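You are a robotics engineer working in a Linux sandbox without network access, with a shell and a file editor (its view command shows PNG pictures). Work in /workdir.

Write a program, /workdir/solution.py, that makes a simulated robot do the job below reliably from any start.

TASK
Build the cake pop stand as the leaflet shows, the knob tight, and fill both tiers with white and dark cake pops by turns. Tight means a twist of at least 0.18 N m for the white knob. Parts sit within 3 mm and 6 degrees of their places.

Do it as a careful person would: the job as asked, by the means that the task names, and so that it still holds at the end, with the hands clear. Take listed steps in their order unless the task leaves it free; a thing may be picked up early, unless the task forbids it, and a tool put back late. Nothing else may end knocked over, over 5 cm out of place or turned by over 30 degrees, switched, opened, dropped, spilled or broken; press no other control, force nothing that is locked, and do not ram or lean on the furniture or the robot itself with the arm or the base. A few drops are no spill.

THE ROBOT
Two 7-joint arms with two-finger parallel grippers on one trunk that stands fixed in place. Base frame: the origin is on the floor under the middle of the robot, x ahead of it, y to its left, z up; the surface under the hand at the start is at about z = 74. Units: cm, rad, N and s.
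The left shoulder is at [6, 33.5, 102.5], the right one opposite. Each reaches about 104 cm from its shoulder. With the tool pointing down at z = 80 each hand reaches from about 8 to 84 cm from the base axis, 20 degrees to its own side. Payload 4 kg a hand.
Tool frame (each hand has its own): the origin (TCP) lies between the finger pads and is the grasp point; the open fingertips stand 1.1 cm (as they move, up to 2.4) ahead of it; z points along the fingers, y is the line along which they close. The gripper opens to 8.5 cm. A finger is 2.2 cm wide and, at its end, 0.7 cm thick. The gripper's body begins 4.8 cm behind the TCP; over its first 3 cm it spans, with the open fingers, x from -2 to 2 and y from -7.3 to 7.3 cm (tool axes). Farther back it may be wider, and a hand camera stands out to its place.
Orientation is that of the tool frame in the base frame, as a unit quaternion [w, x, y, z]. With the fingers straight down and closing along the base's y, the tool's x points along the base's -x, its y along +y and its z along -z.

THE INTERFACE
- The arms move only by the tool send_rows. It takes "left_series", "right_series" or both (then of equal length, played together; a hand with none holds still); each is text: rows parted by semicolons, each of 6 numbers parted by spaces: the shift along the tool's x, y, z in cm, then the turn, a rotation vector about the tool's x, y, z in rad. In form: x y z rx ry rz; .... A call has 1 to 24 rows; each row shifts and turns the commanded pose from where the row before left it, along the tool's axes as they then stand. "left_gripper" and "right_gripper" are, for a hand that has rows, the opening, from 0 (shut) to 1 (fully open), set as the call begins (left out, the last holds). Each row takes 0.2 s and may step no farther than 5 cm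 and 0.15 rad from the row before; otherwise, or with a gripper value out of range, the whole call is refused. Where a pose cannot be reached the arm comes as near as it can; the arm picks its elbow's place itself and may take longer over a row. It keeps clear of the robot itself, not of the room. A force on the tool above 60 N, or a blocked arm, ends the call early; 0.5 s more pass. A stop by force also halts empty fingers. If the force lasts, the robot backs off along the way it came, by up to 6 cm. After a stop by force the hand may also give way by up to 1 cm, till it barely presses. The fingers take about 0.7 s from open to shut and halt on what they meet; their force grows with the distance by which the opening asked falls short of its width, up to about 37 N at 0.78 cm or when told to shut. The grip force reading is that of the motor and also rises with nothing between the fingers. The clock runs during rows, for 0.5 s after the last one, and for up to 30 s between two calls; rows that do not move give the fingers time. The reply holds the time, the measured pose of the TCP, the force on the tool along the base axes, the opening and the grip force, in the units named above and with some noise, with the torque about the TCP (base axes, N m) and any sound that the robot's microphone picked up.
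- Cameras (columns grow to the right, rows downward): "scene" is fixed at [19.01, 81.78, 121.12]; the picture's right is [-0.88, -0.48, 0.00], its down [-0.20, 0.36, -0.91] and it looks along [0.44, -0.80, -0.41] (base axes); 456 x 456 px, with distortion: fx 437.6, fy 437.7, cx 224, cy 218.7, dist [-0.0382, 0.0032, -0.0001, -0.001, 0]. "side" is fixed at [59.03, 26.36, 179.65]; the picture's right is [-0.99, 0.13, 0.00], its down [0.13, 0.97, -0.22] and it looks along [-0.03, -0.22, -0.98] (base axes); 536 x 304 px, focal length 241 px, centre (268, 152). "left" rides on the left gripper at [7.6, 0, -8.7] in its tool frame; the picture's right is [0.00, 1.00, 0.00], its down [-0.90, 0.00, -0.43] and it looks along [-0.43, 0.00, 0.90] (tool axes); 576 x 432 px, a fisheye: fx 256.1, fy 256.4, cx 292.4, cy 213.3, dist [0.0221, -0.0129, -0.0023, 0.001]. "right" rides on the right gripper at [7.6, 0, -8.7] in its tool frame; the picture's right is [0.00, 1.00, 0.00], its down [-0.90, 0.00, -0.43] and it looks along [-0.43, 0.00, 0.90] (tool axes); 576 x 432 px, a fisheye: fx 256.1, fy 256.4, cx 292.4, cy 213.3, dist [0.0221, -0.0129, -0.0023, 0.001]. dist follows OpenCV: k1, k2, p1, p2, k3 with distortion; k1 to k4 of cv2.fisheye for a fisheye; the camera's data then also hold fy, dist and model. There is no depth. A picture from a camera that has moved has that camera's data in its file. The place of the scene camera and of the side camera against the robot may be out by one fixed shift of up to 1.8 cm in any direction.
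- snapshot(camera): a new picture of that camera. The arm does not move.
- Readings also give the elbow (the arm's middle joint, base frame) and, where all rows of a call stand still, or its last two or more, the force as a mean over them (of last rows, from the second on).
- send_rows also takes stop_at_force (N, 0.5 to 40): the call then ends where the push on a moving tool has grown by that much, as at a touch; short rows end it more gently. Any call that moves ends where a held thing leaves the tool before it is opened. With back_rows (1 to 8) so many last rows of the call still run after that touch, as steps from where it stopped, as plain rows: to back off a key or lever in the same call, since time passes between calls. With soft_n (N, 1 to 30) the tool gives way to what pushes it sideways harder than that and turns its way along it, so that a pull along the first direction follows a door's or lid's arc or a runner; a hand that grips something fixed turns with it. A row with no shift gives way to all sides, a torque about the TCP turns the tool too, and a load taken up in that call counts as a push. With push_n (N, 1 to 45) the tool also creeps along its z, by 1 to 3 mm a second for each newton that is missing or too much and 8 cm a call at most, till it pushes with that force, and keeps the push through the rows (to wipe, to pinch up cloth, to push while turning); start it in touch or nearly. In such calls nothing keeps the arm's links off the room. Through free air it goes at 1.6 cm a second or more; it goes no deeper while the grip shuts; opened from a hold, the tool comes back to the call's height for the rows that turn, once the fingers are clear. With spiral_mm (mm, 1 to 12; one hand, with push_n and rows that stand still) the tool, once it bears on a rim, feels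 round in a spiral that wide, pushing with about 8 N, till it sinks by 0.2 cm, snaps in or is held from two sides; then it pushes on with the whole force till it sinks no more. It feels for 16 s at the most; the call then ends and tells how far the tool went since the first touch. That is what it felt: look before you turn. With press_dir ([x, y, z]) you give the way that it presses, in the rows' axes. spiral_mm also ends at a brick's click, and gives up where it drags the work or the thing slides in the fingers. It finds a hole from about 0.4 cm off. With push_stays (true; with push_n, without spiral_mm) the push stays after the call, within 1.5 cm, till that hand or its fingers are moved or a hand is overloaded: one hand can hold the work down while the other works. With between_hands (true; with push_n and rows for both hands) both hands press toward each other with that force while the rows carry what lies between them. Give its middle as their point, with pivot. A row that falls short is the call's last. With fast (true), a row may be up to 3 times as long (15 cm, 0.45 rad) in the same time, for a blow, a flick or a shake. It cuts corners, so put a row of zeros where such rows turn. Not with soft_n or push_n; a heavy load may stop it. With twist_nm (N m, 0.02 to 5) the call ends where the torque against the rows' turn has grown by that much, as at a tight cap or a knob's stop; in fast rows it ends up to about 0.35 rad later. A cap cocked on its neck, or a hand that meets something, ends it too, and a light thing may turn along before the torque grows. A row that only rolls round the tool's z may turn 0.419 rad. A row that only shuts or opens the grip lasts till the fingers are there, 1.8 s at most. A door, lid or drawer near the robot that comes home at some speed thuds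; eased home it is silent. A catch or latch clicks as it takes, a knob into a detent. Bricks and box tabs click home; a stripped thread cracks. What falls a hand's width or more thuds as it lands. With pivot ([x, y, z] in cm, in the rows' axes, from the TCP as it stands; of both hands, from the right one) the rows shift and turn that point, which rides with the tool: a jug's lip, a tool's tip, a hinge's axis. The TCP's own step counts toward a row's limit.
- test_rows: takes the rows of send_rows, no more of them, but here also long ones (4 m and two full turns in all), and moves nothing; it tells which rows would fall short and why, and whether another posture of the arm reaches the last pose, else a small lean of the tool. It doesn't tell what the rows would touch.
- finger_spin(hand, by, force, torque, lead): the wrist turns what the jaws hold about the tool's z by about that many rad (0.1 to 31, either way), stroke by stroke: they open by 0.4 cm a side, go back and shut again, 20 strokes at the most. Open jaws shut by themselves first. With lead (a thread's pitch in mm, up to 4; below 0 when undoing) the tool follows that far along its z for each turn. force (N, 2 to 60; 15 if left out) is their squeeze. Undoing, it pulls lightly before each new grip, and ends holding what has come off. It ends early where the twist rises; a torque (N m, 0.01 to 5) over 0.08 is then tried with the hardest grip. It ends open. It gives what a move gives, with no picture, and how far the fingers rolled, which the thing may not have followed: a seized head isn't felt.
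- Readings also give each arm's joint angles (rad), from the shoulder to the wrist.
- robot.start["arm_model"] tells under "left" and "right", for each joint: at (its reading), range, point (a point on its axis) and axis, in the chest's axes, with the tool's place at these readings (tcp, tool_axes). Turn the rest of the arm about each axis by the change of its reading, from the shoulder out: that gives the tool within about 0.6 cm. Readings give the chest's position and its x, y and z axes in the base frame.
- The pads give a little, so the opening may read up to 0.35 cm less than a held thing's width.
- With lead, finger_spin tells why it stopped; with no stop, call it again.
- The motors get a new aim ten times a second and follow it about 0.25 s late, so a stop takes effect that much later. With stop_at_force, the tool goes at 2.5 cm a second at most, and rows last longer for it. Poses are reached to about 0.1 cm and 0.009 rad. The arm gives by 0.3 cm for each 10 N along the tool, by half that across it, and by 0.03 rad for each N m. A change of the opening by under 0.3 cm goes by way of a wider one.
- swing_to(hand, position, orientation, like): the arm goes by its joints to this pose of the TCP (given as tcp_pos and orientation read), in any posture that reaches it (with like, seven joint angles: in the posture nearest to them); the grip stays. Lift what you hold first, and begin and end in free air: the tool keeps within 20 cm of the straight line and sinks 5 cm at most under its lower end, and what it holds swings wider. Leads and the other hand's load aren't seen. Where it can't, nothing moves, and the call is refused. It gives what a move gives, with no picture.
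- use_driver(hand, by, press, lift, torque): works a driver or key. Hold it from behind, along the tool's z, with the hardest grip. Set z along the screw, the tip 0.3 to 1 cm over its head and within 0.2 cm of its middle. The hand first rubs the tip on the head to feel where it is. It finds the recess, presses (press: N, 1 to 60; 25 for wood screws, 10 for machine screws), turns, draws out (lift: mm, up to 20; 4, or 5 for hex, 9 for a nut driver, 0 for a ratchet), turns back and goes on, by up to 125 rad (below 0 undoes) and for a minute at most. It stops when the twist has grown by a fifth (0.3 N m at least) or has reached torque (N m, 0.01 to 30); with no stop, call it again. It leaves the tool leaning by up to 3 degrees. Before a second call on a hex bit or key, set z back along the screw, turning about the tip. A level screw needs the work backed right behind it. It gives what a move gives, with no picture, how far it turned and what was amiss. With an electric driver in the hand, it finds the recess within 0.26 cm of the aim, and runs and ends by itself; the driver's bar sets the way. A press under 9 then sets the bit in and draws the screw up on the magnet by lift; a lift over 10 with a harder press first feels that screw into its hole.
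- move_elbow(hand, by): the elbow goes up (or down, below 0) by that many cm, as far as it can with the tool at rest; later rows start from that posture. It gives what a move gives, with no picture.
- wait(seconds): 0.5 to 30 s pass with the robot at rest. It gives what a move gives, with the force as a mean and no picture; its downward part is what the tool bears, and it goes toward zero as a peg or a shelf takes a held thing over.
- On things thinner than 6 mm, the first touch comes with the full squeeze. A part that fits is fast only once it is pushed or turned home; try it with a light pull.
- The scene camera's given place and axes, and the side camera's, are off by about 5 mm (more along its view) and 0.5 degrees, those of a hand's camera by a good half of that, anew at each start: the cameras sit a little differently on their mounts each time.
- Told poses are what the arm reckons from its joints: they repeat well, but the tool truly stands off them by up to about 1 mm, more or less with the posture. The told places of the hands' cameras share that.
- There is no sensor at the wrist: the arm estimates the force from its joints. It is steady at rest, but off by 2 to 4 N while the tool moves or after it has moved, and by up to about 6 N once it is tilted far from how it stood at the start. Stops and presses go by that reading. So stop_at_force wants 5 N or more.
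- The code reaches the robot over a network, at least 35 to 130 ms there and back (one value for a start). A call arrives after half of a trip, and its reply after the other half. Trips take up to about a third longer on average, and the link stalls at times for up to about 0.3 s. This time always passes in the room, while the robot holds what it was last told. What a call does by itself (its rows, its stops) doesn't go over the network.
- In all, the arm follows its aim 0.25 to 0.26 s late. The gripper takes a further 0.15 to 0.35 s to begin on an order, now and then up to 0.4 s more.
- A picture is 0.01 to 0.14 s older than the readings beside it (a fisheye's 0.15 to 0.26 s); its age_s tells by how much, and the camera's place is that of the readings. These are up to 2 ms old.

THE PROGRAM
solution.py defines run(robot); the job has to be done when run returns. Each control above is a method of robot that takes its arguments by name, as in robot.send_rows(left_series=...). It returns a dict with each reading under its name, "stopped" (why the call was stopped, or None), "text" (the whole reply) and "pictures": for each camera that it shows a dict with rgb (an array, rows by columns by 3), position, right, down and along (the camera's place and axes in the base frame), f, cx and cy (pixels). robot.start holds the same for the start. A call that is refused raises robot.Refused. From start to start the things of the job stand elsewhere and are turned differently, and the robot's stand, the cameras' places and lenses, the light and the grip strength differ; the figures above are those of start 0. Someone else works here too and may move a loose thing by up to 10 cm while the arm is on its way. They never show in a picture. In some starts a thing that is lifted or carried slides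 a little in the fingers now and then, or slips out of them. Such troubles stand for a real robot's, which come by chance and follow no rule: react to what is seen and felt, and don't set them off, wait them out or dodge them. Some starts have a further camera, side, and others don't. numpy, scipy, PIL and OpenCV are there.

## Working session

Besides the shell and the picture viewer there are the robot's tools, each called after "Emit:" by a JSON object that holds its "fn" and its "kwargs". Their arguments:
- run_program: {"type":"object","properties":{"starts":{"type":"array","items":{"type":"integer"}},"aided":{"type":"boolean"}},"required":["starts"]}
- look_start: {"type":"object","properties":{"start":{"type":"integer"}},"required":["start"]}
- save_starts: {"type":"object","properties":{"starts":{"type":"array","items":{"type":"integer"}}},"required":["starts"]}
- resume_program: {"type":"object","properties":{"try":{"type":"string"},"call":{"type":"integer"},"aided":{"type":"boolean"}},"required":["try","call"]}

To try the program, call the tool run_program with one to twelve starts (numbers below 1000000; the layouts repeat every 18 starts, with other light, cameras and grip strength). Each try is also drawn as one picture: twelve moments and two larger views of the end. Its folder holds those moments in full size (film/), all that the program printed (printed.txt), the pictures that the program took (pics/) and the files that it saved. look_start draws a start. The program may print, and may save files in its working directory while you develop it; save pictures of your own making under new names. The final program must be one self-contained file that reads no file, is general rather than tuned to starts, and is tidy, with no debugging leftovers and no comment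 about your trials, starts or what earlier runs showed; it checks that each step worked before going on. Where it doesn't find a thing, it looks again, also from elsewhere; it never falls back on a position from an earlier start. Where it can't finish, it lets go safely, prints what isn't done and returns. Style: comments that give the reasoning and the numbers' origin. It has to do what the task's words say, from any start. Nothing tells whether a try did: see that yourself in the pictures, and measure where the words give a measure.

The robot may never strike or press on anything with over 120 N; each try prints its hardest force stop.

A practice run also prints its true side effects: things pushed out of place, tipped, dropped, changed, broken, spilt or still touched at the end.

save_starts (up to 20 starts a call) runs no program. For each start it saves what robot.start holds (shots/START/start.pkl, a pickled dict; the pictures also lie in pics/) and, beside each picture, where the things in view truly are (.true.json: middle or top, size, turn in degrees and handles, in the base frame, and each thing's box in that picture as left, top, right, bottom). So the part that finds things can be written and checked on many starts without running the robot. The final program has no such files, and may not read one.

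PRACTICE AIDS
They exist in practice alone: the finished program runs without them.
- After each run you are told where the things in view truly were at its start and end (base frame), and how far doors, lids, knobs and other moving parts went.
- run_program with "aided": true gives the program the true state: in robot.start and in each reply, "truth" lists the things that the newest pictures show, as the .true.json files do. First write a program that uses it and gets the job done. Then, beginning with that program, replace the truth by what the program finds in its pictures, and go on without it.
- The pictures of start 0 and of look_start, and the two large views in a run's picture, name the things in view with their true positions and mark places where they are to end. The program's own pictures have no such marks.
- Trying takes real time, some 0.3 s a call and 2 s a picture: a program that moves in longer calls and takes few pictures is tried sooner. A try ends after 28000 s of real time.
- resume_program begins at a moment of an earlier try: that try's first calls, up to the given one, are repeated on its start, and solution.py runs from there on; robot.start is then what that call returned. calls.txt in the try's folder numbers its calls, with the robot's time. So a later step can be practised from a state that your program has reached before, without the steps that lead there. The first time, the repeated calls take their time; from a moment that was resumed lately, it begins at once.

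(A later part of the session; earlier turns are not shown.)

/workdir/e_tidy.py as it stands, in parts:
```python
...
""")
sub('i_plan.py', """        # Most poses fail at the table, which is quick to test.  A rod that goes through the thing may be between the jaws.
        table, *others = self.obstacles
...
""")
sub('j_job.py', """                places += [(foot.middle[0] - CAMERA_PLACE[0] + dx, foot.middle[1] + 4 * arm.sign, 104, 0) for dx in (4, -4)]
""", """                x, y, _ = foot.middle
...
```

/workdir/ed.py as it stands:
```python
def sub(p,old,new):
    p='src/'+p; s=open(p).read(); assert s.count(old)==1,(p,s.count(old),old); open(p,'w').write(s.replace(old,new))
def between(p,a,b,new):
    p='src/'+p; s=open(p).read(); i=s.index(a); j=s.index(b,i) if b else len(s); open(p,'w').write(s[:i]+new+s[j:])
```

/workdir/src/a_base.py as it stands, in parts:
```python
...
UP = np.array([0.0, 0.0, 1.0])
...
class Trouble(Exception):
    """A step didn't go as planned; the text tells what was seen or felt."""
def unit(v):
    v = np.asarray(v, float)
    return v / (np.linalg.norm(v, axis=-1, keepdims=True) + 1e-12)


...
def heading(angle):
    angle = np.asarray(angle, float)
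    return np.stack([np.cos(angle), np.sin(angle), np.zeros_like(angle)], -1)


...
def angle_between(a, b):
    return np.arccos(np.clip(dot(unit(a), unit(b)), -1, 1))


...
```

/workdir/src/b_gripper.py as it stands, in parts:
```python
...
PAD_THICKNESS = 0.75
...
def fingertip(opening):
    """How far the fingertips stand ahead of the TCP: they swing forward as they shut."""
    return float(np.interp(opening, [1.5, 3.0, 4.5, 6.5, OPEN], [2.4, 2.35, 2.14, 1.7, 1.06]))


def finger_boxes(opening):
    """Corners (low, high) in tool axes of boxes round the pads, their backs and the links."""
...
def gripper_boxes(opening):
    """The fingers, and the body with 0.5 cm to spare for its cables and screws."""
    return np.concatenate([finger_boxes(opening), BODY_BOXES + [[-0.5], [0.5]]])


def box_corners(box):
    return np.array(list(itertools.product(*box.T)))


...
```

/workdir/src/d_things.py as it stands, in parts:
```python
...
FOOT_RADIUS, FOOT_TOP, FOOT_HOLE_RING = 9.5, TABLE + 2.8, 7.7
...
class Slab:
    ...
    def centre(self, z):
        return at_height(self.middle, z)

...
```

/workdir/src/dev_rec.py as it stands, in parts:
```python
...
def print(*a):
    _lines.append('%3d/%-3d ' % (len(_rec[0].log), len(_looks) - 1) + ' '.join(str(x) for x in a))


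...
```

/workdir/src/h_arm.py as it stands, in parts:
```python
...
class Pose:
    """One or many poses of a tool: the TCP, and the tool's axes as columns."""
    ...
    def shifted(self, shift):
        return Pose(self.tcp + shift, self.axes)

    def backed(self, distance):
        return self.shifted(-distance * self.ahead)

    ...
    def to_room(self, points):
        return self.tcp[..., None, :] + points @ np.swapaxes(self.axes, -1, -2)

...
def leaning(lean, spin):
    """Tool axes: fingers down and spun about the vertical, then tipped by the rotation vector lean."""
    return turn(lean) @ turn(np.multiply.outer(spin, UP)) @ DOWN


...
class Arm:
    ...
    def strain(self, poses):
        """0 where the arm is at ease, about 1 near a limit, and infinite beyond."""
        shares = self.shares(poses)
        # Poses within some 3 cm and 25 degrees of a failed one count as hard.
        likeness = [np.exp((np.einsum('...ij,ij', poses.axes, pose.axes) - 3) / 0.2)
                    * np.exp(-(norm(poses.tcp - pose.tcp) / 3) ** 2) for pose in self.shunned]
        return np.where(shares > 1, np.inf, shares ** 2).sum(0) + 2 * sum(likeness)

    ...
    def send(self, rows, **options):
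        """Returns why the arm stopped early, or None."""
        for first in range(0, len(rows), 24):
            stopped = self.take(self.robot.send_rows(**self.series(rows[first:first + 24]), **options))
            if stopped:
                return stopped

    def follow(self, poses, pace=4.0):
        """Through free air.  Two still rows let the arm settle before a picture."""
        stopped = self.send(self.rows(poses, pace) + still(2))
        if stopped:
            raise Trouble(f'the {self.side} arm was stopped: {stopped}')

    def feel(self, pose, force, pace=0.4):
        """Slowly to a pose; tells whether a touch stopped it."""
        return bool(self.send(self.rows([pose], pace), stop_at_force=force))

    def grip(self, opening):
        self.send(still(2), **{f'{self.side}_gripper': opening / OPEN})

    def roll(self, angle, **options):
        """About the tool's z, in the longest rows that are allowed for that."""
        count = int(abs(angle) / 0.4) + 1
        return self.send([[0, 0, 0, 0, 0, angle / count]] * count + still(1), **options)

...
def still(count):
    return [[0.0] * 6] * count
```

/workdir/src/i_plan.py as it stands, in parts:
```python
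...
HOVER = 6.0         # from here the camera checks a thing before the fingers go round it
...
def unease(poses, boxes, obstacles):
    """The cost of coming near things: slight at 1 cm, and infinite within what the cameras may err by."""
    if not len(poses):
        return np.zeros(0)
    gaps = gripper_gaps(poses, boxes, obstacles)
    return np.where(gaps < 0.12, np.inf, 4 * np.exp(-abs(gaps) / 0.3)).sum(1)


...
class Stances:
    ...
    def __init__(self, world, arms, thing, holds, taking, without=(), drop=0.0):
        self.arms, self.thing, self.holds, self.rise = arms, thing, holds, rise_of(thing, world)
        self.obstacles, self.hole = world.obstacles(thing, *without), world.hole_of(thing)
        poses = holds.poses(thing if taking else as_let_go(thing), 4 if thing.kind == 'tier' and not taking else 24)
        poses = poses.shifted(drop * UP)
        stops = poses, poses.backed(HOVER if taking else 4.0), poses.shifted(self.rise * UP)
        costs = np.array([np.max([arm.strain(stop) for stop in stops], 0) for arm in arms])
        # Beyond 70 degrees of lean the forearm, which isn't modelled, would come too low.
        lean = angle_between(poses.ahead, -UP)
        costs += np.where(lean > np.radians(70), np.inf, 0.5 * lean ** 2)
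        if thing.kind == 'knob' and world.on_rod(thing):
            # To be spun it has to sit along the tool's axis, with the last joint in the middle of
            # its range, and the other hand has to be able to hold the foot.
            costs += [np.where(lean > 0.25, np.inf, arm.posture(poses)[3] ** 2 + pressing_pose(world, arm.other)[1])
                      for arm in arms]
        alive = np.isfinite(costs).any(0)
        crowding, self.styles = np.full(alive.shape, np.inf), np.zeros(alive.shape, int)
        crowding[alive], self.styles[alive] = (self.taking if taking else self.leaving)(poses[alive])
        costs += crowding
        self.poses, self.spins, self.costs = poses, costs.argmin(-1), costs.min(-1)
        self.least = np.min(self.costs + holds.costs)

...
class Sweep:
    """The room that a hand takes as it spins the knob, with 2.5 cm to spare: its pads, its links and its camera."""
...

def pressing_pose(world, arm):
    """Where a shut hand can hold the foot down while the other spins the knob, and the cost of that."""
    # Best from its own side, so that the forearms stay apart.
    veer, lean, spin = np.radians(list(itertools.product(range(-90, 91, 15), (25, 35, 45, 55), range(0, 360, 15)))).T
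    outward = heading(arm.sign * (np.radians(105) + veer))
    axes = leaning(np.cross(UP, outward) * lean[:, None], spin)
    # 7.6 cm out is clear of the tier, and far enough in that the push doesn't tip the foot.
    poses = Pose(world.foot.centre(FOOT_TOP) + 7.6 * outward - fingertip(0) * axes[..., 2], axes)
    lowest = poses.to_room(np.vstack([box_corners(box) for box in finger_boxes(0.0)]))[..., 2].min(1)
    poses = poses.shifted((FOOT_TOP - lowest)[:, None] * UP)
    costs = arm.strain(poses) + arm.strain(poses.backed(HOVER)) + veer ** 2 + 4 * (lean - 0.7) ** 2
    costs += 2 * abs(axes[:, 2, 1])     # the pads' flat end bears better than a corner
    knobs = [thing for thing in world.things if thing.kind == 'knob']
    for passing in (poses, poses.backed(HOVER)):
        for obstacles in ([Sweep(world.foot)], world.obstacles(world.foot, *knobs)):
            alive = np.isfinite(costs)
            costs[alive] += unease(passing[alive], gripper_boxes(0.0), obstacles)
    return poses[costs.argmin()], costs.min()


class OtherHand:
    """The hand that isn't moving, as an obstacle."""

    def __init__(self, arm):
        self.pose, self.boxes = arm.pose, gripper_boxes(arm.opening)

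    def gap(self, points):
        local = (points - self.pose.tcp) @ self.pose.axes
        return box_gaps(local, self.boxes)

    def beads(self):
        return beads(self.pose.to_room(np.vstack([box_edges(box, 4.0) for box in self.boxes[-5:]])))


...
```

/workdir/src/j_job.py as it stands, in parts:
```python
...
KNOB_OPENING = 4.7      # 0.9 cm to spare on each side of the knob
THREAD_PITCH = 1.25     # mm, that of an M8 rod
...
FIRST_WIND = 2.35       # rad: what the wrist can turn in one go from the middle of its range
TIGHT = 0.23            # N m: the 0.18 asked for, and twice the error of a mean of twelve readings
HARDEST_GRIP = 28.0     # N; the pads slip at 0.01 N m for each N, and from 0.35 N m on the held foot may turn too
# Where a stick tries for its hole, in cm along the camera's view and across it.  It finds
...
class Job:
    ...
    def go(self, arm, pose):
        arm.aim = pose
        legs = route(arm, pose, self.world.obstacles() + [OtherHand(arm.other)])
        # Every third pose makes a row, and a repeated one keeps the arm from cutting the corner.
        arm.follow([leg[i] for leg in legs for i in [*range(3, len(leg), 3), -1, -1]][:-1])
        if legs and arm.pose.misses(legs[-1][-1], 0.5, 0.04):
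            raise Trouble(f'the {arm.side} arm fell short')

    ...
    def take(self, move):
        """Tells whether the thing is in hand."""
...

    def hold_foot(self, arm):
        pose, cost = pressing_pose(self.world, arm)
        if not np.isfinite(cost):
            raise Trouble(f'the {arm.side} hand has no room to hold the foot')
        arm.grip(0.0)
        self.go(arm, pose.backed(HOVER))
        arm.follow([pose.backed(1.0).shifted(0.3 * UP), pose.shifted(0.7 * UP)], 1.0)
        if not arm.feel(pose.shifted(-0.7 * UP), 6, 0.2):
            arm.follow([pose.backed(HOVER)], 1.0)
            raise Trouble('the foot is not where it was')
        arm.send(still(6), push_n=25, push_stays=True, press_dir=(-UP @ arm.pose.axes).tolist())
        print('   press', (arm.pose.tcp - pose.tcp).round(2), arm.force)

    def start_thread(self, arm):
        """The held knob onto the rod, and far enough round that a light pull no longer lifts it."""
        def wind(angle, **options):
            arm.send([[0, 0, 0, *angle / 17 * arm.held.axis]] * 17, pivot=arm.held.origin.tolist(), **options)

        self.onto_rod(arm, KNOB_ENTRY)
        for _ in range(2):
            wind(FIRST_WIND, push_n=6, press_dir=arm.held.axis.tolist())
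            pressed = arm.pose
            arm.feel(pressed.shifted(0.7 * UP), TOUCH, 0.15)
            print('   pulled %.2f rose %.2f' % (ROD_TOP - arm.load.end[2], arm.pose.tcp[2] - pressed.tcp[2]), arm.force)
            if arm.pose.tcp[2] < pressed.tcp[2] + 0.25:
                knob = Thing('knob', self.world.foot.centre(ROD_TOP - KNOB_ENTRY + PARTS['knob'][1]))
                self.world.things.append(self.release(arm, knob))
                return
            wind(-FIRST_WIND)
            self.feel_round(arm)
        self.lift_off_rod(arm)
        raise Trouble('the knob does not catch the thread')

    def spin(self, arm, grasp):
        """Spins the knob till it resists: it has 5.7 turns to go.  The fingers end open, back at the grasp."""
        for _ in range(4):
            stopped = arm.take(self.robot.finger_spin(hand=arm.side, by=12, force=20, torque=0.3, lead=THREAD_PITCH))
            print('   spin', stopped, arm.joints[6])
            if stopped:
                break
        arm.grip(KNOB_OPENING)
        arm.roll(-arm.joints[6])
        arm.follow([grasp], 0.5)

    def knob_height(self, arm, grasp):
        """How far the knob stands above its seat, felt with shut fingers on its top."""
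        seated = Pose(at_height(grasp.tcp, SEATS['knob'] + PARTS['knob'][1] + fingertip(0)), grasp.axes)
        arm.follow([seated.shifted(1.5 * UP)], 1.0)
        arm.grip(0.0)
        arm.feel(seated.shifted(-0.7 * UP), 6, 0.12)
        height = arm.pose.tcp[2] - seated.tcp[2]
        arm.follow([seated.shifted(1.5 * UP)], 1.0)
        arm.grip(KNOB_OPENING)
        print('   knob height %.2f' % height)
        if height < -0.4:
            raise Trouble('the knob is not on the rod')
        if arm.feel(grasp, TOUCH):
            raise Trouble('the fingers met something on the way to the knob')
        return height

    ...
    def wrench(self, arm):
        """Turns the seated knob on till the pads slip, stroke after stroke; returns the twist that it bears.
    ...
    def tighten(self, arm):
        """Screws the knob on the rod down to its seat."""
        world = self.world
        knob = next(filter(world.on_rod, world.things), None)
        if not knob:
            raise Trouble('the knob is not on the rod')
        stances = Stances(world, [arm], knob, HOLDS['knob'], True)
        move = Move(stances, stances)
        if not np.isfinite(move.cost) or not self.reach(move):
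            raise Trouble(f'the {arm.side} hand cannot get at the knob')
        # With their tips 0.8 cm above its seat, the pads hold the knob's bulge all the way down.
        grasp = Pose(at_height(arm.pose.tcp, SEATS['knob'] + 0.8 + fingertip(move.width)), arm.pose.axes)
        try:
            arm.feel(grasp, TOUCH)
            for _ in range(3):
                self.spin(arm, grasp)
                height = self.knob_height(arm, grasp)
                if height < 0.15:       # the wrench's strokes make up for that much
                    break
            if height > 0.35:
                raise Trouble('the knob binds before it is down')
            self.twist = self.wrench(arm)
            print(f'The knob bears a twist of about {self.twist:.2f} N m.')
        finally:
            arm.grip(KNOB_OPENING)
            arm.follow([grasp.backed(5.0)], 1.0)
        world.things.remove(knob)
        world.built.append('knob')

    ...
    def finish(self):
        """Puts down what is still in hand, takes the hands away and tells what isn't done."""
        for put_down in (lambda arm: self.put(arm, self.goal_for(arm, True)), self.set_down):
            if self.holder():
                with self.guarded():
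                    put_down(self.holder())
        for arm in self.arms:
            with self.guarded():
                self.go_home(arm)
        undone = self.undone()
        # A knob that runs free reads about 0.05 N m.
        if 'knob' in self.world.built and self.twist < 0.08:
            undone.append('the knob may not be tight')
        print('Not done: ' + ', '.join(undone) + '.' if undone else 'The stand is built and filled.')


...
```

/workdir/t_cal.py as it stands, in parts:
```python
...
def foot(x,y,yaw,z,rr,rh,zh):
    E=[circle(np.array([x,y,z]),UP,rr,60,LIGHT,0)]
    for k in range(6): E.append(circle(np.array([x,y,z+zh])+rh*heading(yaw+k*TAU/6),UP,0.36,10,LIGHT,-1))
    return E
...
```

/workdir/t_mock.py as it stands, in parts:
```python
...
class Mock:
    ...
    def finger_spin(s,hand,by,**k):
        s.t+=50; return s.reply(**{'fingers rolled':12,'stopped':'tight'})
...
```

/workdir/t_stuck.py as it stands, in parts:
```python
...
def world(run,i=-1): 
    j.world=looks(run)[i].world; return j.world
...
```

```bash
cd /workdir && cat src/a_base.py src/b_gripper.py src/h_arm.py
```

```text
"""Builds the cake pop stand and fills it with white and dark cake pops by turns.

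The leaflet's order is: column, tier (hub up), collar and knob onto the foot's rod, then
the four upper pops, then the six lower ones.

Seeing   Only the hand cameras are used, since they come near enough for a tenth of a
         centimetre.  Each is first calibrated on its own finger pads.  A survey takes
         six pictures a hand, finds every thing by its colour and shape, and fits its
         outline to the edges in the pictures.
Planning Each move is chosen among many holds, for both arms, by how far the joints stay
         from their limits and the gripper from everything known to be on the table.  A
         thing that lies awkwardly is set down on the way and taken anew.
Doing    A thing is looked at before it is gripped, in the fingers, and after it has been
         let go.  The last centimetre is always felt.  While one hand screws the knob on
         and feels its twist, the other holds the foot down.
Trouble  A check that fails raises Trouble.  The robot then looks round again and plans
         from what it finds, and it does the same before it calls the job done.

Units are cm, rad, N and N m, in the robot's base frame unless a comment says otherwise.
"""
import contextlib
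import itertools

import cv2
import numpy as np
from scipy import ndimage, optimize
from scipy.spatial.transform import Rotation

UP = np.array([0.0, 0.0, 1.0])
DOWN = np.diag([-1.0, 1.0, -1.0])       # tool axes with the fingers straight down
TAU = 2 * np.pi


class Trouble(Exception):
    """A step didn't go as planned; the text tells what was seen or felt."""


def unit(v):
    v = np.asarray(v, float)
    return v / (np.linalg.norm(v, axis=-1, keepdims=True) + 1e-12)


def norm(v):
    return np.linalg.norm(v, axis=-1)


def dot(a, b):
    return np.sum(a * b, -1)


def turn(vector):
    shape = np.shape(vector)
    return Rotation.from_rotvec(np.array(vector, float).reshape(-1, 3)).as_matrix().reshape(shape + (3,))


def turn_vector(matrix):
    return Rotation.from_matrix(matrix).as_rotvec()


def wrap(angle, period=TAU):
    return (angle + period / 2) % period - period / 2


def heading(angle):
    angle = np.asarray(angle, float)
    return np.stack([np.cos(angle), np.sin(angle), np.zeros_like(angle)], -1)


def bearing(v):
    v = np.asarray(v, float)
    return np.arctan2(v[..., 1], v[..., 0])


def angle_between(a, b):
    return np.arccos(np.clip(dot(unit(a), unit(b)), -1, 1))


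def shortest_turn(a, b):
    """The smallest rotation that takes direction a to direction b."""
    return turn(unit(np.cross(a, b)) * angle_between(a, b)[..., None])


def across(axis):
    """Two unit vectors square to the axis and to each other."""
    first = unit(np.cross(axis, [0.0, 1.0, 0.0] if abs(axis[1]) < 0.9 else [1.0, 0.0, 0.0]))
    return first, np.cross(axis, first)


def at_height(p, z):
    return np.array([p[0], p[1], z], float)


def level_patch(half, step):
    """A level square grid of points round the origin."""
    steps = np.arange(-half, half + step / 2, step)
    return np.stack(np.meshgrid(steps, steps, [0.0]), -1)[:, :, 0]


def ramp(value, zero, one):
    return np.clip((value - zero) / (one - zero), 0, 1)


# ------------------------------------------------------------------ the gripper

OPEN = 8.5
RELEASE = 1.0       # the fingers let go by this much
PAD_HALF_WIDTH = 1.1
PAD_THICKNESS = 0.75
CAMERA_PLACE = np.array([7.6, 0.0, -8.7])
CAMERA_TILT = 0.4443            # the camera looks along (-0.43, 0, 0.90) of the tool
CAMERA_AXES = turn([0, -CAMERA_TILT, 0]) @ turn([0, 0, np.pi / 2])


def fingertip(opening):
    """How far the fingertips stand ahead of the TCP: they swing forward as they shut."""
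    return float(np.interp(opening, [1.5, 3.0, 4.5, 6.5, OPEN], [2.4, 2.35, 2.14, 1.7, 1.06]))


def finger_boxes(opening):
    """Corners (low, high) in tool axes of boxes round the pads, their backs and the links."""
    half, tip = opening / 2, fingertip(opening)
    one = np.array([
        [[-PAD_HALF_WIDTH, half, tip - 3.75], [PAD_HALF_WIDTH, half + PAD_THICKNESS, tip]],
        [[-0.9, half + PAD_THICKNESS, tip - 3.75], [0.9, half + 1.25, tip - 0.6]],
        [[-1.5, half, tip - 5.2], [1.5, half + 1.8, tip - 3.7]],
        [[-1.5, half, tip - 5.2], [1.5, half + 3.3, tip - 4.1]],
        [[-1.9, min(half, 2.5), -9.5], [1.9, max(6.8, half + 3.2), tip - 5.0]]])
    other = np.sort(one * [1, -1, 1], axis=1)
    palm = [[[-2.0, -4.0, -10.0], [2.0, 4.0, -4.8]]]
    return np.concatenate([one, other, palm])


# What lies behind the palm: the base, its cable box, the camera, the camera's holder
# and the wrist, whose centre is 31 cm behind the TCP.
BODY_BOXES = np.array([
    [[-3.9, -3.9, -14.0], [3.9, 3.9, -7.0]],
    [[-5.3, -2.0, -12.4], [-3.0, 2.0, -8.2]],
    [[4.0, -1.5, -12.5], [10.2, 1.5, -8.2]],
    [[3.7, -4.7, -16.5], [8.0, 4.7, -14.0]],
    [[-4.5, -4.5, -36.0], [4.5, 4.5, -14.0]]])


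def gripper_boxes(opening):
    """The fingers, and the body with 0.5 cm to spare for its cables and screws."""
    return np.concatenate([finger_boxes(opening), BODY_BOXES + [[-0.5], [0.5]]])


def box_corners(box):
    return np.array(list(itertools.product(*box.T)))


def box_edges(box, spacing):
    """Points along the twelve edges of a box."""
    corners = box_corners(box)
    return np.concatenate([
        np.linspace(a, b, int(norm(b - a) / spacing) + 2)
        for a, b in itertools.combinations(corners, 2) if np.count_nonzero(a != b) == 1])


# ------------------------------------------------------------------ the arms

# From robot.start['arm_model']: three joints meet in the shoulder and three in the wrist.
SHOULDER = np.array([6.0, 33.5, 102.5])
UPPER_ARM, FOREARM, HAND = 42.07, 31.44, 31.0
STRETCH = 71.3          # shoulder to wrist; the elbow is then still bent by half a radian
EASY_JOINTS = [0.0, 0.2, 0.0, 1.7, 0.0, 1.25, 0.0]      # elbow up, fingers down, no joint near a limit


class Pose:
    """One or many poses of a tool: the TCP, and the tool's axes as columns."""

    def __init__(self, tcp, axes):
        self.tcp, self.ahead = np.broadcast_arrays(np.array(tcp, float), np.asarray(axes)[..., 2])
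        self.axes = np.broadcast_to(axes, self.tcp.shape + (3,))

    def __getitem__(self, index):
        return Pose(self.tcp[index], self.axes[index])

    def __len__(self):
        return len(self.tcp)

    def shifted(self, shift):
        return Pose(self.tcp + shift, self.axes)

    def backed(self, distance):
        return self.shifted(-distance * self.ahead)

    def turned(self, rotation, centre):
        return Pose(centre + rotation @ (self.tcp - centre), rotation @ self.axes)

    def plumb(self):
        return self.turned(shortest_turn(self.ahead, -UP), self.tcp)

    @property
    def camera(self):
        return self.tcp + self.axes @ CAMERA_PLACE

    def to_room(self, points):
        return self.tcp[..., None, :] + points @ np.swapaxes(self.axes, -1, -2)

    def to_tool(self, points):
        return (points - self.tcp[..., None, :]) @ self.axes

    def misses(self, other, distance, angle):
        return norm(self.tcp - other.tcp) > distance or norm(turn_vector(self.axes.T @ other.axes)) > angle


def leaning(lean, spin):
    """Tool axes: fingers down and spun about the vertical, then tipped by the rotation vector lean."""
    return turn(lean) @ turn(np.multiply.outer(spin, UP)) @ DOWN


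def glide(a, b, extra_turns=0):
    """Poses from a to b, 1.2 cm or 0.045 rad apart: close enough not to skip over a stick."""
    leans = [shortest_turn(-UP, pose.ahead) for pose in (a, b)]
    spin, end_spin = (bearing(-lean.T @ pose.axes[:, 0]) for lean, pose in zip(leans, (a, b)))
    lean, end_lean = turn_vector(leans)
    whirl = wrap(end_spin - spin) + extra_turns * TAU
    count = int(max(norm(b.tcp - a.tcp) / 1.2, (norm(end_lean - lean) + abs(whirl)) / 0.045)) + 2
    return Pose(np.linspace(a.tcp, b.tcp, count),
                leaning(np.linspace(lean, end_lean, count), np.linspace(spin, spin + whirl, count)))


class Arm:
    def __init__(self, robot, side):
        self.robot, self.side = robot, side
        self.sign = 1 if side == 'left' else -1
        self.shoulder = SHOULDER * [1, self.sign, 1]
        # At home the hand is beside the work and its camera on the far side, which puts
        # the last joint in the middle of its range.
        self.home = Pose([40.0, 51.0 * self.sign, 105.0], leaning(np.zeros(3), np.pi))
        self.other, self.mount = None, np.zeros(6)
        self.held, self.width = None, 0.0       # the thing in the fingers, in the tool's axes, and how wide it is
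        self.aim, self.shunned = None, []       # the last pose it went for, and those where something failed
        self.take(robot.start)

    def take(self, reply):
        def read(name):
            return reply[f'{self.side}_{name}']

        self.pose = Pose(read('tcp_pos'), Rotation.from_quat(np.roll(read('orientation'), -1)).as_matrix())
        self.opening, self.squeeze = read('grip_width'), read('grasp_force')
        self.joints = np.array(read('joint angles'))
        self.force, self.moment = np.array(read('wrist_force')), np.array(read('moment'))
        stopped = reply.get('stopped')
        if self.held and (self.opening < self.width - 0.8 or 'left the tool' in (stopped or '')):
            # The fingers may have shut on something else, such as the rod, and would carry it off.
            kind = self.held.kind
            self.let_go(self.width + RELEASE)
            raise Trouble(f'the {NAMES[kind]} has left the {self.side} hand')
        return stopped

    @property
    def load(self):
        """The held thing, in the room's axes."""
        return self.held.moved(self.pose.axes, self.pose.tcp)

    @load.setter
    def load(self, thing):
        self.held = thing.moved(self.pose.axes.T, -self.pose.tcp @ self.pose.axes)

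    def posture(self, poses):
        """The wrist's place and its three joint angles, with the elbow up as the arm likes it."""
        wrist = poses.tcp - HAND * poses.ahead
        way, stretch = unit(wrist - self.shoulder), norm(wrist - self.shoulder)[..., None]
        along = (UPPER_ARM ** 2 - FOREARM ** 2 + stretch ** 2) / (2 * stretch)
        rise = np.sqrt(np.maximum(UPPER_ARM ** 2 - along ** 2, 1))
        fore = unit((stretch - along) * way - rise * unit(UP - way * way[..., 2:]))
        elbow_axis, bend_axis = unit(np.cross(UP, way)), unit(np.cross(fore, poses.ahead))

        def angle(a, b, about):
            return self.sign * np.arctan2(dot(np.cross(a, b), about), dot(a, b))

        return (wrist, angle(elbow_axis, bend_axis, fore), angle_between(fore, poses.ahead),
                angle(bend_axis, -poses.axes[..., 1], poses.ahead))

    def shares(self, poses):
        """For each of the arm's limits: 0 where it is far off, and 1 at the limit."""
        wrist, roll, bend, twist = self.posture(poses)
        stretch = norm(wrist - self.shoulder)
        # Each with the value up to which it is easy, and its limit.  The limits stay 0.15
        # to 0.3 rad inside the joints' ranges, away from the straight wrist, where the arm
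        # loses a freedom, from the trunk and from the other hand's home.
        limits = [(stretch, 66, STRETCH), (stretch, 42, 34), (wrist[..., 0], 32, 24),
                  (self.sign * wrist[..., 1], -12, -32), (self.sign * poses.tcp[..., 1], -22, -36),
                  (abs(roll), 1.0, 1.8), (bend, 0.7, 0.35), (bend, 1.6, 1.9), (abs(twist), 1.8, 2.8)]
        return np.array([np.maximum((value - easy) / (limit - easy), 0) for value, easy, limit in limits])

    def strain(self, poses):
        """0 where the arm is at ease, about 1 near a limit, and infinite beyond."""
        shares = self.shares(poses)
        # Poses within some 3 cm and 25 degrees of a failed one count as hard.
        likeness = [np.exp((np.einsum('...ij,ij', poses.axes, pose.axes) - 3) / 0.2)
                    * np.exp(-(norm(poses.tcp - pose.tcp) / 3) ** 2) for pose in self.shunned]
        return np.where(shares > 1, np.inf, shares ** 2).sum(0) + 2 * sum(likeness)

    def within_reach(self, poses):
        """The poses, drawn level toward the shoulder where they are too far from it."""
        way = poses.tcp - HAND * poses.ahead - self.shoulder
        level = way * [1, 1, 0]
        excess = norm(level) - np.sqrt((STRETCH + 0.3) ** 2 - way[..., 2] ** 2)
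        return poses.shifted(-unit(level) * np.maximum(excess, 0)[..., None])

    def rows(self, poses, pace):
        """Rows through these poses, of at most `pace` cm and 0.14 rad."""
        rows, last = [], self.pose
        for pose in poses:
            spin = turn_vector(last.axes.T @ pose.axes)
            count = int(max(norm(pose.tcp - last.tcp) / pace, norm(spin) / 0.14)) + 1
            for i in range(count):
                axes = last.axes @ turn(spin * i / count)
                rows.append([*(pose.tcp - last.tcp) @ axes / count, *spin / count])
            last = pose
        return rows

    def series(self, rows):
        return {f'{self.side}_series': ';'.join(' '.join(f'{value:.5f}' for value in row) for row in rows)}

    def send(self, rows, **options):
        """Returns why the arm stopped early, or None."""
        for first in range(0, len(rows), 24):
            stopped = self.take(self.robot.send_rows(**self.series(rows[first:first + 24]), **options))
            if stopped:
                return stopped

    def follow(self, poses, pace=4.0):
        """Through free air.  Two still rows let the arm settle before a picture."""
        stopped = self.send(self.rows(poses, pace) + still(2))
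        if stopped:
            raise Trouble(f'the {self.side} arm was stopped: {stopped}')

    def feel(self, pose, force, pace=0.4):
        """Slowly to a pose; tells whether a touch stopped it."""
        return bool(self.send(self.rows([pose], pace), stop_at_force=force))

    def grip(self, opening):
        self.send(still(2), **{f'{self.side}_gripper': opening / OPEN})

    def roll(self, angle, **options):
        """About the tool's z, in the longest rows that are allowed for that."""
        count = int(abs(angle) / 0.4) + 1
        return self.send([[0, 0, 0, 0, 0, angle / count]] * count + still(1), **options)

    def let_go(self, opening):
        self.held = None
        self.grip(opening)

    def aimed(self, goal):
        """The pose, turned least from the present one, that brings the held thing to the goal."""
        load = self.load
        rotation = shortest_turn(load.axis, goal.axis)
        if load.kind == 'tier':
            rotation = turn(UP * wrap(bearing(goal.spoke) - bearing(rotation @ load.spoke), TAU / 4)) @ rotation
        return Pose(goal.origin - rotation @ (load.origin - self.pose.tcp), rotation @ self.pose.axes)

    def tip_at(self, point):
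        """The pose that holds a pop plumb with its tip at a point."""
        return self.aimed(Thing(self.held.kind, point + STICK_LENGTH * UP))

    @property
    def overhang(self):
        """How far a held thing reaches beyond the fingertips."""
        return max(self.held.beads()[:, 2].max() - 2, 0) if self.held else 0

    def swing_home(self):
        """By the joints, which also undoes a wound-up wrist or a flipped shoulder."""
        position = self.home.tcp + self.overhang / 2 * UP
        orientation = np.roll(Rotation.from_matrix(np.array(self.home.axes)).as_quat(), 1)
        self.take(self.robot.swing_to(hand=self.side, position=position.tolist(), orientation=orientation.tolist(),
                                      like=EASY_JOINTS))

    def raise_elbow(self):
        """The third joint reads 0 with the elbow at its highest."""
        if abs(self.joints[2]) > 0.5:
            with contextlib.suppress(self.robot.Refused):
                self.take(self.robot.move_elbow(hand=self.side, by=15))

    def look(self):
        picture = self.robot.snapshot(camera=self.side)['pictures'][self.side]
        return View(picture, self.side, self.pose.tcp, self.opening, self.mount)


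def still(count):
    return [[0.0] * 6] * count
```

```bash
cd /workdir && cat build.sh src/dev_rec.py final.py ed.py; ls runs | tail -5; ls runs/023* | head -30
```

```text
#!/bin/bash
# usage: build.sh [extra files]  -> solution.py
cat src/[a-y]_*.py "$@" > solution.py; python3 -m py_compile solution.py


class Recorder:
    """Development only: logs every call and reply (without the pixels)."""
    def __init__(self, robot):
        self._robot = robot
        self.start = robot.start
        self.Refused = robot.Refused
        self.log = [('start', {}, self._slim(robot.start))]
        self.t = 0

    @staticmethod
    def _slim(r):
        out = dict(r)
        out['pictures'] = {c: {k: v for k, v in p.items() if k != 'rgb'} for c, p in r['pictures'].items()}
        return out

    def __getattr__(self, name):
        def call(**kw):
            try:
                r = getattr(self._robot, name)(**kw)
            except self.Refused as e:
                self.log.append((name, kw, str(e)))
                raise
            self.log.append((name, kw, self._slim(r)))
            self.t = r.get('t', self.t)
            import time; self.log[-1][2]['wall'] = time.time()
            return r
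        return call


_run, _print, _lines, _rec, _looks, _look, _init = run, print, [], [], [], Arm.look, Job.__init__


def print(*a):
    _lines.append('%3d/%-3d ' % (len(_rec[0].log), len(_looks) - 1) + ' '.join(str(x) for x in a))


def _plain(t):
    return t and (t.kind, t.origin.copy(), t.axis.copy(), t.spoke.copy())


def _job_init(self, robot):
    _rec.append(self)
    _init(self, robot)


def _arm_look(self):
    import sys
    view, w, f = _look(self), _rec[1].world, sys._getframe(1)
    slabs = {n: getattr(w, n) and getattr(w, n).values.copy() for n in ('foot', 'block', 'tray', 'leaflet', 'cup')}
    about = {n: _plain(v) for n, v in f.f_locals.items() if isinstance(v, Thing)}
    _looks.append(dict(call=len(_rec[0].log) - 1, side=self.side, tcp=self.pose.tcp.copy(), axes=self.pose.axes.copy(), opening=self.opening,
                       mount=self.mount.copy(), held=_plain(self.held), width=self.width, slabs=slabs, things=[_plain(t) for t in w.things], built=list(w.built),
                       tier_turn=w.tier_turn, caller=f.f_code.co_name + '<' + f.f_back.f_code.co_name, about=about))
    return view


Arm.look, Job.__init__ = _arm_look, _job_init


def run(robot):
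    import pickle, traceback
    rec = Recorder(robot); _rec.append(rec)
    np.set_printoptions(precision=2, suppress=True, linewidth=200)
    try:
        _run(rec)
    except Exception:
        _lines.append(traceback.format_exc()); _print(_lines[-1][-300:])
    finally:
        pickle.dump(rec.log, open('log.pkl', 'wb'))
        pickle.dump(_looks, open('looks.pkl', 'wb'))
        open('dev.txt', 'w').write('\n'.join(_lines) + '\n')
        _print('\n'.join(l for l in _lines if l[8:9] not in ' ' and ' -> ' not in l and not l.startswith('Traceback'))[-700:])
"""Builds solution.py from src without the development prints."""
import glob, re, py_compile
s = ''.join(open(f).read() for f in sorted(glob.glob('src/[a-y]_*.py')))
drop = ("print('   ", 'u = move.dbg', 'self.dbg =', 'print(move.thing.kind', 'self.error =', 'self.swell =', 'self.misses = np')
s = '\n'.join(l for l in s.split('\n') if not l.strip().startswith(drop))
for a, b in [("        r = arm.send(still(4), push_n=8", "        arm.send(still(4), push_n=8"),
             ("        touched = arm.feel(arm.pose.shifted(-drop * UP)", "        arm.feel(arm.pose.shifted(-drop * UP)"),
             ("        touched = arm.feel(self.at_depth(arm, entry + 0.1), TOUCH, 0.2)\n        return not touched\n",
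              "        return not arm.feel(self.at_depth(arm, entry + 0.1), TOUCH, 0.2)\n"),
             ("        self.force, self.moment = np.array(read('wrist_force')), np.array(read('moment'))\n",
              "        self.moment = np.array(read('moment'))\n")]:
    assert s.count(a) == 1, a
    s = s.replace(a, b)
open('solution.py', 'w').write(s)
py_compile.compile('solution.py', doraise=True)
print(len(s.split('\n')), 'lines; long:', [i + 1 for i, l in enumerate(s.split('\n')) if len(l) > 120])
def sub(p,old,new):
    p='src/'+p; s=open(p).read(); assert s.count(old)==1,(p,s.count(old),old); open(p,'w').write(s.replace(old,new))
def between(p,a,b,new):
    p='src/'+p; s=open(p).read(); i=s.index(a); j=s.index(b,i) if b else len(s); open(p,'w').write(s[:i]+new+s[j:])
023_start119
023_start120
023_start121
023_start122
023_start123
runs/023_start112:
calls.txt
film
film.png
pics
printed.txt
solution.py

runs/023_start113:
calls.txt
film
film.png
pics
printed.txt
solution.py

runs/023_start114:
calls.txt
film
film.png
pics
printed.txt
solution.py

runs/023_start115:
calls.txt
film
film.png
pics
printed.txt
```

```bash
cd /workdir && grep -n "^def \|^class " src/g_find.py && sed -n '/^def sight_stick/,/^def /p;/^def sight_held/,/^def /p;/^def sight_hole/,/^def /p' src/g_find.py
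```

```text
9:def trust(view, points):
16:def fuse(views, points, score):
26:def woodiness(view, points):
30:def best_patch(plan, depth_inside, band, yaws=(0.0,)):
46:def best_rectangle(plan, half, band):
51:def best_disc(plan, radius):
55:def hole_pattern_yaw(views, centre, ring, count, up=UP):
72:def near_views(views, point, count=5):
78:def find_wood(views):
106:def find_tray(views):
117:def find_cup(views):
128:def peaks(score, least, count, gap=2.0):
134:def bright_disc(view, points, radius):
148:def ball_maps(view):
167:def ball_votes(view, points):
177:def find_balls(views, world, count):
213:def directions(count):
219:def stick_scores(views, world, centre, axes, balls):
234:def find_stick(views, world, centre, balls):
246:def fit_ball(colour, centre, views, spread=(0.4, 0.4, 0.4), reaches=NEAR):
250:def find_pops(views, world):
277:def still_stands(pop, views):
284:def tier_at(middle, up, views):
291:def best_of(fits):
295:def find_tier(views, world):
314:def resting_poses(kind, place):
323:def find_part(kind, views, world):
354:def find_on_rod(kind, views, world, stuck=False):
371:def hide_thing(view, thing):
379:def resight(thing, view, world):
407:def sight_held(arm, view):
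452:def sight_stick(pop, view, world):
497:def sight_slab(slab, view, world):
506:def sight_hole(hole, view):
def sight_held(arm, view):
    """The held thing as the hand's camera shows it, or None.

    Between the pads a thing can slide, pivot and roll, but it stays in the middle.  One
    picture tells depth poorly, so a shift is put down to the thing's weight where it can be.
    """
    load, sideways = arm.load, arm.pose.axes[:, 1]
    down = unit(sideways * sideways[2] - UP)
    lever = load.origin - arm.pose.tcp - (fingertip(arm.width) - 1) * arm.pose.ahead

    def placed(values):
        slide, drift, pivot, roll = values
        shift = slide * down + drift * np.cross(sideways, down) + turn(pivot * sideways) @ lever - lever
        return load.nudged(np.concatenate([shift, pivot * sideways + roll * load.axis]))

    def outline(values, view):
        return placed(values).ball_edges(view) if load.is_pop else placed(values).outline(view)

    def merit(fit):
        return fit.support * ramp(fit.seen, 6, 14) - 0.15 * norm(fit.values[:2]) - 0.5 * abs(fit.values[2])

    def best_fit(slides, drifts, pivots, spread):
        # The tier's hub rolls by up to 10 degrees as the fingers shut.
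        starts = itertools.product(slides, drifts, pivots, (0, -0.15, 0.15) if load.kind == 'tier' else (0,))
        swell = 1.5 if load.is_pop else 0.5
        return max((Fit([view], outline, start, spread, swell=swell) for start in starts), key=merit)

    # A grasp is off by about 0.1 cm in any direction; three times that is a slide.
    fit = best_fit([0], [0], [0], [0.1, 0.1, 0.004, 0.06])
    print('   held', load.kind, fit.values.round(2), fit.error.round(2), fit.seen, '%.2f %.2f' % (fit.support, fit.swell))
    if fit.support < 0.55 or norm(fit.values[:2]) > 0.3:
        slid = best_fit([0, 0.5, 1.0], [0], [0], [0.25, 0.08, 0.004, 0.06])
        print('   slid?', slid.values.round(2), slid.error.round(2), slid.seen, '%.2f %.2f' % (slid.support, slid.swell))
        fit = slid if merit(slid) > merit(fit) - 0.05 else fit
    if fit.support < 0.5:
        # A ball looks the same however it has pivoted.
        ball = load.is_pop and arm.width > 1
        loose = best_fit([0, 0.5, 1.0], [-0.5, 0, 0.5], [0] if ball else [-0.25, 0, 0.25],
                         [0.25, 0.25, 0.004 if ball else 0.1, 0.06])
        print('   loose?', loose.values.round(2), loose.error.round(2), loose.seen, '%.2f %.2f' % (loose.support, loose.swell))
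        fit = loose if merit(loose) > merit(fit) + 0.15 else fit
    if merit(fit) > 0.3:
        return placed(fit.values)


def sight_stick(pop, view, world):
def sight_stick(pop, view, world):
    """A held pop with its stick as the picture shows it, or None.  The tip has to show against wood."""
    if not view.mark_wood(pop.end):
        return None
    axes = directions(120000)
    axes = axes[angle_between(axes, pop.axis) < 0.35]
    balls = [thing.origin for thing in world.things + [pop] if thing.is_pop]
    tips = pop.origin + STICK_LENGTH * axes
    sights = unit(tips - view.position)
    aside = unit(np.cross(axes, sights))
    onward = np.cross(sights, aside)

    points = pop.origin + np.linspace(3, STICK_LENGTH - 0.3, 10)[:, None, None] * axes
    light, warm, unlike = ([view.read(channel, points + 0.45 * side * aside) for side in (0, 1, -1)]
                           for channel in (LIGHT, WARM, NOT_WOOD))
    whiter = (np.minimum(*warm[1:]) - warm[0]) / 0.3
    # Against the table the shaft is lighter or darker, as the light falls.
    apart = np.maximum(light[0] - np.maximum(*light[1:]), np.minimum(*light[1:]) - light[0]) / 0.12
    # In deep shade it merely differs from the wood on both sides.
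    differs = unlike[0] - np.maximum(*unlike[1:])
    evidence = np.maximum.reduce([whiter, apart * (abs(warm[0]) < 0.25), differs]).clip(0, 1)
    evidence[over_balls(points, balls, view)] = np.nan
    shaft = np.nansum(evidence, 0) / (np.isfinite(evidence).sum(0) + 1)

    # The stick ends where there is wood all round it.
    last = [tips - distance * onward for distance in (0, 0.2, 0.4)]
    past = [tips + 0.42 * (np.cos(angle) * onward + np.sin(angle) * aside) for angle in (-1.4, -0.7, 0, 0, 0.7, 1.4)]
    ending = np.nan_to_num(view.read(NOT_WOOD, np.array(last)).mean(0) - view.read(NOT_WOOD, np.array(past)).mean(0))

    # A hole in line with the stick would pass for its tip.
    ending[over_spots(tips, [hole.mouth for hole in world.holes()], 0.6, view)] = -1

    # Other sticks are in view too, so the farther it has turned, the clearer it has to show.
    best = np.argmax(shaft + ending - 2 * angle_between(axes, pop.axis))
    guess = Thing(pop.kind, pop.origin, axes[best])

    def placed(values):
        return guess.nudged(np.concatenate([np.zeros(3), guess.frame[:, :2] @ values]))

    fit = Fit([view], lambda values, view: placed(values).tip_edges(view), np.zeros(2), [0.03, 0.03], (3, 2.5, 2))
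    print('   stick', '%.2f %.2f' % (shaft[best], ending[best]), fit.values.round(3), fit.seen, '%.2f %.2f' % (fit.support, fit.swell), 'turned %.1f' % np.degrees(angle_between(placed(fit.values).axis, pop.axis)))
    if shaft[best] > 0.35 and ending[best] > 0.45 and fit.support > 0.55:
        return placed(fit.values)


def sight_slab(slab, view, world):
def sight_hole(hole, view):
    """A hole's mouth by the middle of its dark spot, or None.  The dark begins 0.15 cm down, under the countersink."""
    shifts = level_patch(1.0, 0.04)
    light = view.read(LIGHT, hole.mouth - 0.15 * UP + shifts)
    if np.isfinite(light).mean() < 0.4:
        return None
    shade = np.nan_to_num(1 - light / np.nanmedian(light))
    smooth = ndimage.gaussian_filter(shade, 2.5)
    darkest = np.unravel_index(np.argmax(smooth - 0.1 * norm(shifts) ** 2), smooth.shape)
    spot = norm(shifts - shifts[darkest])
    weights = np.maximum(shade - 0.55 * smooth[darkest], 0) * (spot < 0.45)
    if smooth[darkest] > 0.25 and norm(shifts[darkest]) < 0.75 and np.isfinite(light[spot < 0.25]).all():
        print('   hole', np.average(shifts.reshape(-1, 3), 0, weights.ravel()).round(2), '%.2f' % smooth[darkest])
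        return hole.mouth + np.average(shifts.reshape(-1, 3), 0, weights.ravel())
```

```bash
cd /workdir && ls runs | cut -c1-3 | uniq -c | tail -8; grep -h "spin " runs/01[6-9]*/dev.txt runs/02*/dev.txt 2>/dev/null | sed 's/^.\{8\}//' | sed 's/ -\?[0-9.]*$//' | sed 's/[0-9.]\+/N/g' | sort | uniq -c; grep -h "spin " runs/01[6-9]*/dev.txt runs/02*/dev.txt | tail -30; grep -h "finger_spin" runs/023_start117/calls.txt | cut -c1-400
```

```text
      1 016
     12 017
      4 018
     12 019
     12 020
     12 021
      1 022
     12 023
     49    spin None
     23    spin None N
      1    spin it turns too hard, or the strokes slip, at about N N m
      1    spin it turns too hard, or the strokes slip, at about N N m N
      1    spin the grip shut on nothing
     22    spin the twist at the wrist rose to the torque asked for
     11    spin the twist at the wrist rose to the torque asked for N
247/69     spin the twist at the wrist rose to the torque asked for 0.059
202/55     spin None 2.314
203/55     spin None 1.808
204/55     spin the twist at the wrist rose to the torque asked for 0.15
290/86     spin None 2.161
291/86     spin None 1.702
292/86     spin None 1.215
293/86     spin None 1.763
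363/105    spin None -2.454
364/105    spin None -1.925
365/105    spin the twist at the wrist rose to the torque asked for 0.515
185/51     spin None 2.241
186/51     spin None 1.751
187/51     spin the twist at the wrist rose to the torque asked for 0.063
290/65     spin the twist at the wrist rose to the torque asked for -0.021
192/57     spin None -2.532
193/57     spin None -1.993
194/57     spin None -1.466
195/57     spin the twist at the wrist rose to the torque asked for 0.328
320/71     spin the twist at the wrist rose to the torque asked for 0.483
293/85     spin None 2.231
294/85     spin None 1.716
295/85     spin the twist at the wrist rose to the torque asked for -0.099
260/71     spin None 2.304
261/71     spin None 1.782
262/71     spin None 1.257
263/71     spin the twist at the wrist rose to the torque asked for 0.546
282/82     spin None -2.323
283/82     spin None -1.785
284/82     spin the twist at the wrist rose to the torque asked for -0.183
159 350.9 s finger_spin
160 409.4 s finger_spin
161 476.2 s finger_spin
```

```bash
cd /workdir && grep -n "FOOT_\|TIER_" src/d_things.py | head -20 && cat > e_24.py <<'EOF'
from ed import *
between('i_plan.py', 'def pressing_pose(world, arm):', 'class OtherHand:', '''def pressing_pose(world, arm):
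    """The least cost of holding the foot down while the other hand spins the knob, with its pose and opening."""
    # Best from its own side, so that the forearms stay apart.
    veer, lean, spin = np.radians(list(itertools.product(range(-90, 91, 15), (25, 35, 45, 55), range(0, 360, 15)))).T
    outward = heading(arm.sign * (np.radians(105) + veer))
    axes = leaning(np.cross(UP, outward) * lean[:, None], spin)
    knobs, uneven = [thing for thing in world.things if thing.kind == 'knob'], abs(axes[:, 2, 1])
    options = []
    # The foot can swivel about shut fingers, but not about two that stand apart; those have to be level.
    for opening, costs in ((5.0, np.where(uneven < 0.01, 0, np.inf)), (0.0, 2 + 2 * uneven)):
        # 7.6 cm out is clear of the tier, and far enough in that the push doesn't tip the foot.
        distance = np.sqrt(7.6 ** 2 - (opening + PAD_THICKNESS) ** 2 / 4)
        poses = Pose(world.foot.centre(FOOT_TOP) + distance * outward - fingertip(opening) * axes[..., 2], axes)
        lowest = poses.to_room(np.vstack([box_corners(box) for box in finger_boxes(opening)]))[..., 2].min(1)
        poses = poses.shifted((FOOT_TOP - lowest)[:, None] * UP)
        costs += arm.strain(poses) + arm.strain(poses.backed(HOVER)) + veer ** 2 + 4 * (lean - 0.7) ** 2
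        for passing in (poses, poses.backed(HOVER)):
            for obstacles in ([Sweep(world.foot)], world.obstacles(world.foot, *knobs)):
                alive = np.isfinite(costs)
                costs[alive] += unease(passing[alive], gripper_boxes(opening), obstacles)
        options.append((costs.min(), poses[costs.argmin()], opening))
    return min(options, key=lambda option: option[0])


''')
sub('i_plan.py', 'pressing_pose(world, arm.other)[1]', 'pressing_pose(world, arm.other)[0]')
between('j_job.py', '    def hold_foot(self, arm):', '    def start_thread(self, arm):', '''    def hold_foot(self, arm):
        cost, pose, opening = pressing_pose(self.world, arm)
        if not np.isfinite(cost):
            raise Trouble(f'the {arm.side} hand has no room to hold the foot')
        arm.grip(opening)
        self.go(arm, pose.backed(HOVER))
        arm.follow([pose.backed(1.0).shifted(0.3 * UP), pose.shifted(0.7 * UP)], 1.0)
        if not arm.feel(pose.shifted(-0.7 * UP), 6, 0.2):
            arm.follow([pose.backed(HOVER)], 1.0)
            raise Trouble('the foot is not where it was')
        # As a leaning hand gives, its tips creep ahead, and would shove the foot with a quarter of the push.
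        way = unit(-UP - 0.25 * unit(pose.ahead * [1, 1, 0]))
        before = arm.force
        arm.send(still(6), push_n=28, push_stays=True, press_dir=(way @ arm.pose.axes).tolist())
        out = -unit(pose.ahead * [1, 1, 0]); frame = np.array([out, np.cross(UP, out), UP])
        print('   press', opening, arm.opening, 'lean %.0f' % np.degrees(angle_between(pose.ahead, -UP)), (frame @ (arm.pose.tcp - pose.tcp)).round(2), frame @ before, frame @ arm.force, frame @ arm.moment)

''')
between('j_job.py', '    def spin(self, arm, grasp):', '    def knob_height(self, arm, grasp):', '''    def spin(self, arm, grasp):
        """Spins the knob, which has 5.7 turns to go; tells whether it has resisted with SPIN_TWIST.

        The fingers end open, back at the grasp.
        """
        for _ in range(4):
            reply = self.robot.finger_spin(hand=arm.side, by=12, force=20, torque=SPIN_TWIST, lead=THREAD_PITCH)
            stopped = arm.take(reply)
            print('   spin', stopped, arm.joints[6])
            if stopped:
                break
        arm.grip(KNOB_OPENING)
        arm.roll(-arm.joints[6])
        arm.follow([grasp], 0.5)
        return 'torque asked' in (stopped or '')

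''')
sub('j_job.py', '''                self.spin(arm, grasp)
''', '''                resisted = self.spin(arm, grasp)
''')
sub('j_job.py', '''            self.twist = self.wrench(arm)
            print(f'The knob bears a twist of about {self.twist:.2f} N m.')
''', '''            # The wrench reads the twist once the pads have slipped and crept, so the knob has borne no less.
            self.twist = max(self.wrench(arm), SPIN_TWIST * resisted)
            print(f'The knob has borne a twist of about {self.twist:.2f} N m.')
''')
sub('j_job.py', '''TIGHT = 0.23            # N m: the 0.18 asked for, and twice the error of a mean of twelve readings
''', '''LEAST_TWIST = 0.18      # N m, as the task asks
TIGHT = LEAST_TWIST + 0.05      # with twice the error of a mean of twelve readings
SPIN_TWIST = 0.3        # N m; a single reading is off by up to 0.1
''')
sub('j_job.py', '''        # A knob that runs free reads about 0.05 N m.
        if 'knob' in self.world.built and self.twist < 0.08:
''', '''        if 'knob' in self.world.built and self.twist < LEAST_TWIST:
''')
EOF
PYTHONPATH=. python3 e_24.py
cat > src/dev_zknob.py <<'EOF'


_step = Job.step


def _short_step(self):
    if 'knob' in self.world.built:
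        self.troubles = 99
        return True
    return _step(self)


Job.step = _short_step
EOF
./build.sh src/dev_rec.py src/dev_zknob.py && echo ok
```

```text
13:FOOT_RADIUS, FOOT_TOP, FOOT_HOLE_RING = 9.5, TABLE + 2.8, 7.7
15:TIER_RADIUS, TIER_HOLE_RING, HUB_HEIGHT = 5.2, 3.9, 2.0
33:SEATS = dict(zip(PARTS, FOOT_TOP + np.cumsum([0] + [height for _, height in PARTS.values()])))
34:TIER_TOP = SEATS['collar'] - HUB_HEIGHT
111:        return self.at(HUB_HEIGHT) + TIER_HOLE_RING * np.array([self.spoke, side, -self.spoke, -side])
117:        disc = [(HUB_HEIGHT, TIER_RADIUS, self.length - HUB_HEIGHT)] * (self.kind == 'tier')
159:        edges = wood_rim(lambda *cue: circle(face, self.axis, TIER_RADIUS, 48, *cue), view)
238:        return self.point(FOOT_HOLE_RING * heading(np.pi / 2 + np.arange(6) * TAU / 6)[:, :2], FOOT_TOP)
241:        return cylinder_gap(points, self.centre(FOOT_TOP), -UP, FOOT_RADIUS, 20)
244:        return rim(self.centre(FOOT_TOP), UP, FOOT_RADIUS)
247:        edges = wood_rim(lambda *cue: circle(self.centre(FOOT_TOP), UP, FOOT_RADIUS, 48, *cue), view)
256:        return beads([self.centre(z) for z in np.linspace(FOOT_TOP, ROD_TOP - 0.25, 14)], ROD_RADIUS)
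ok
```

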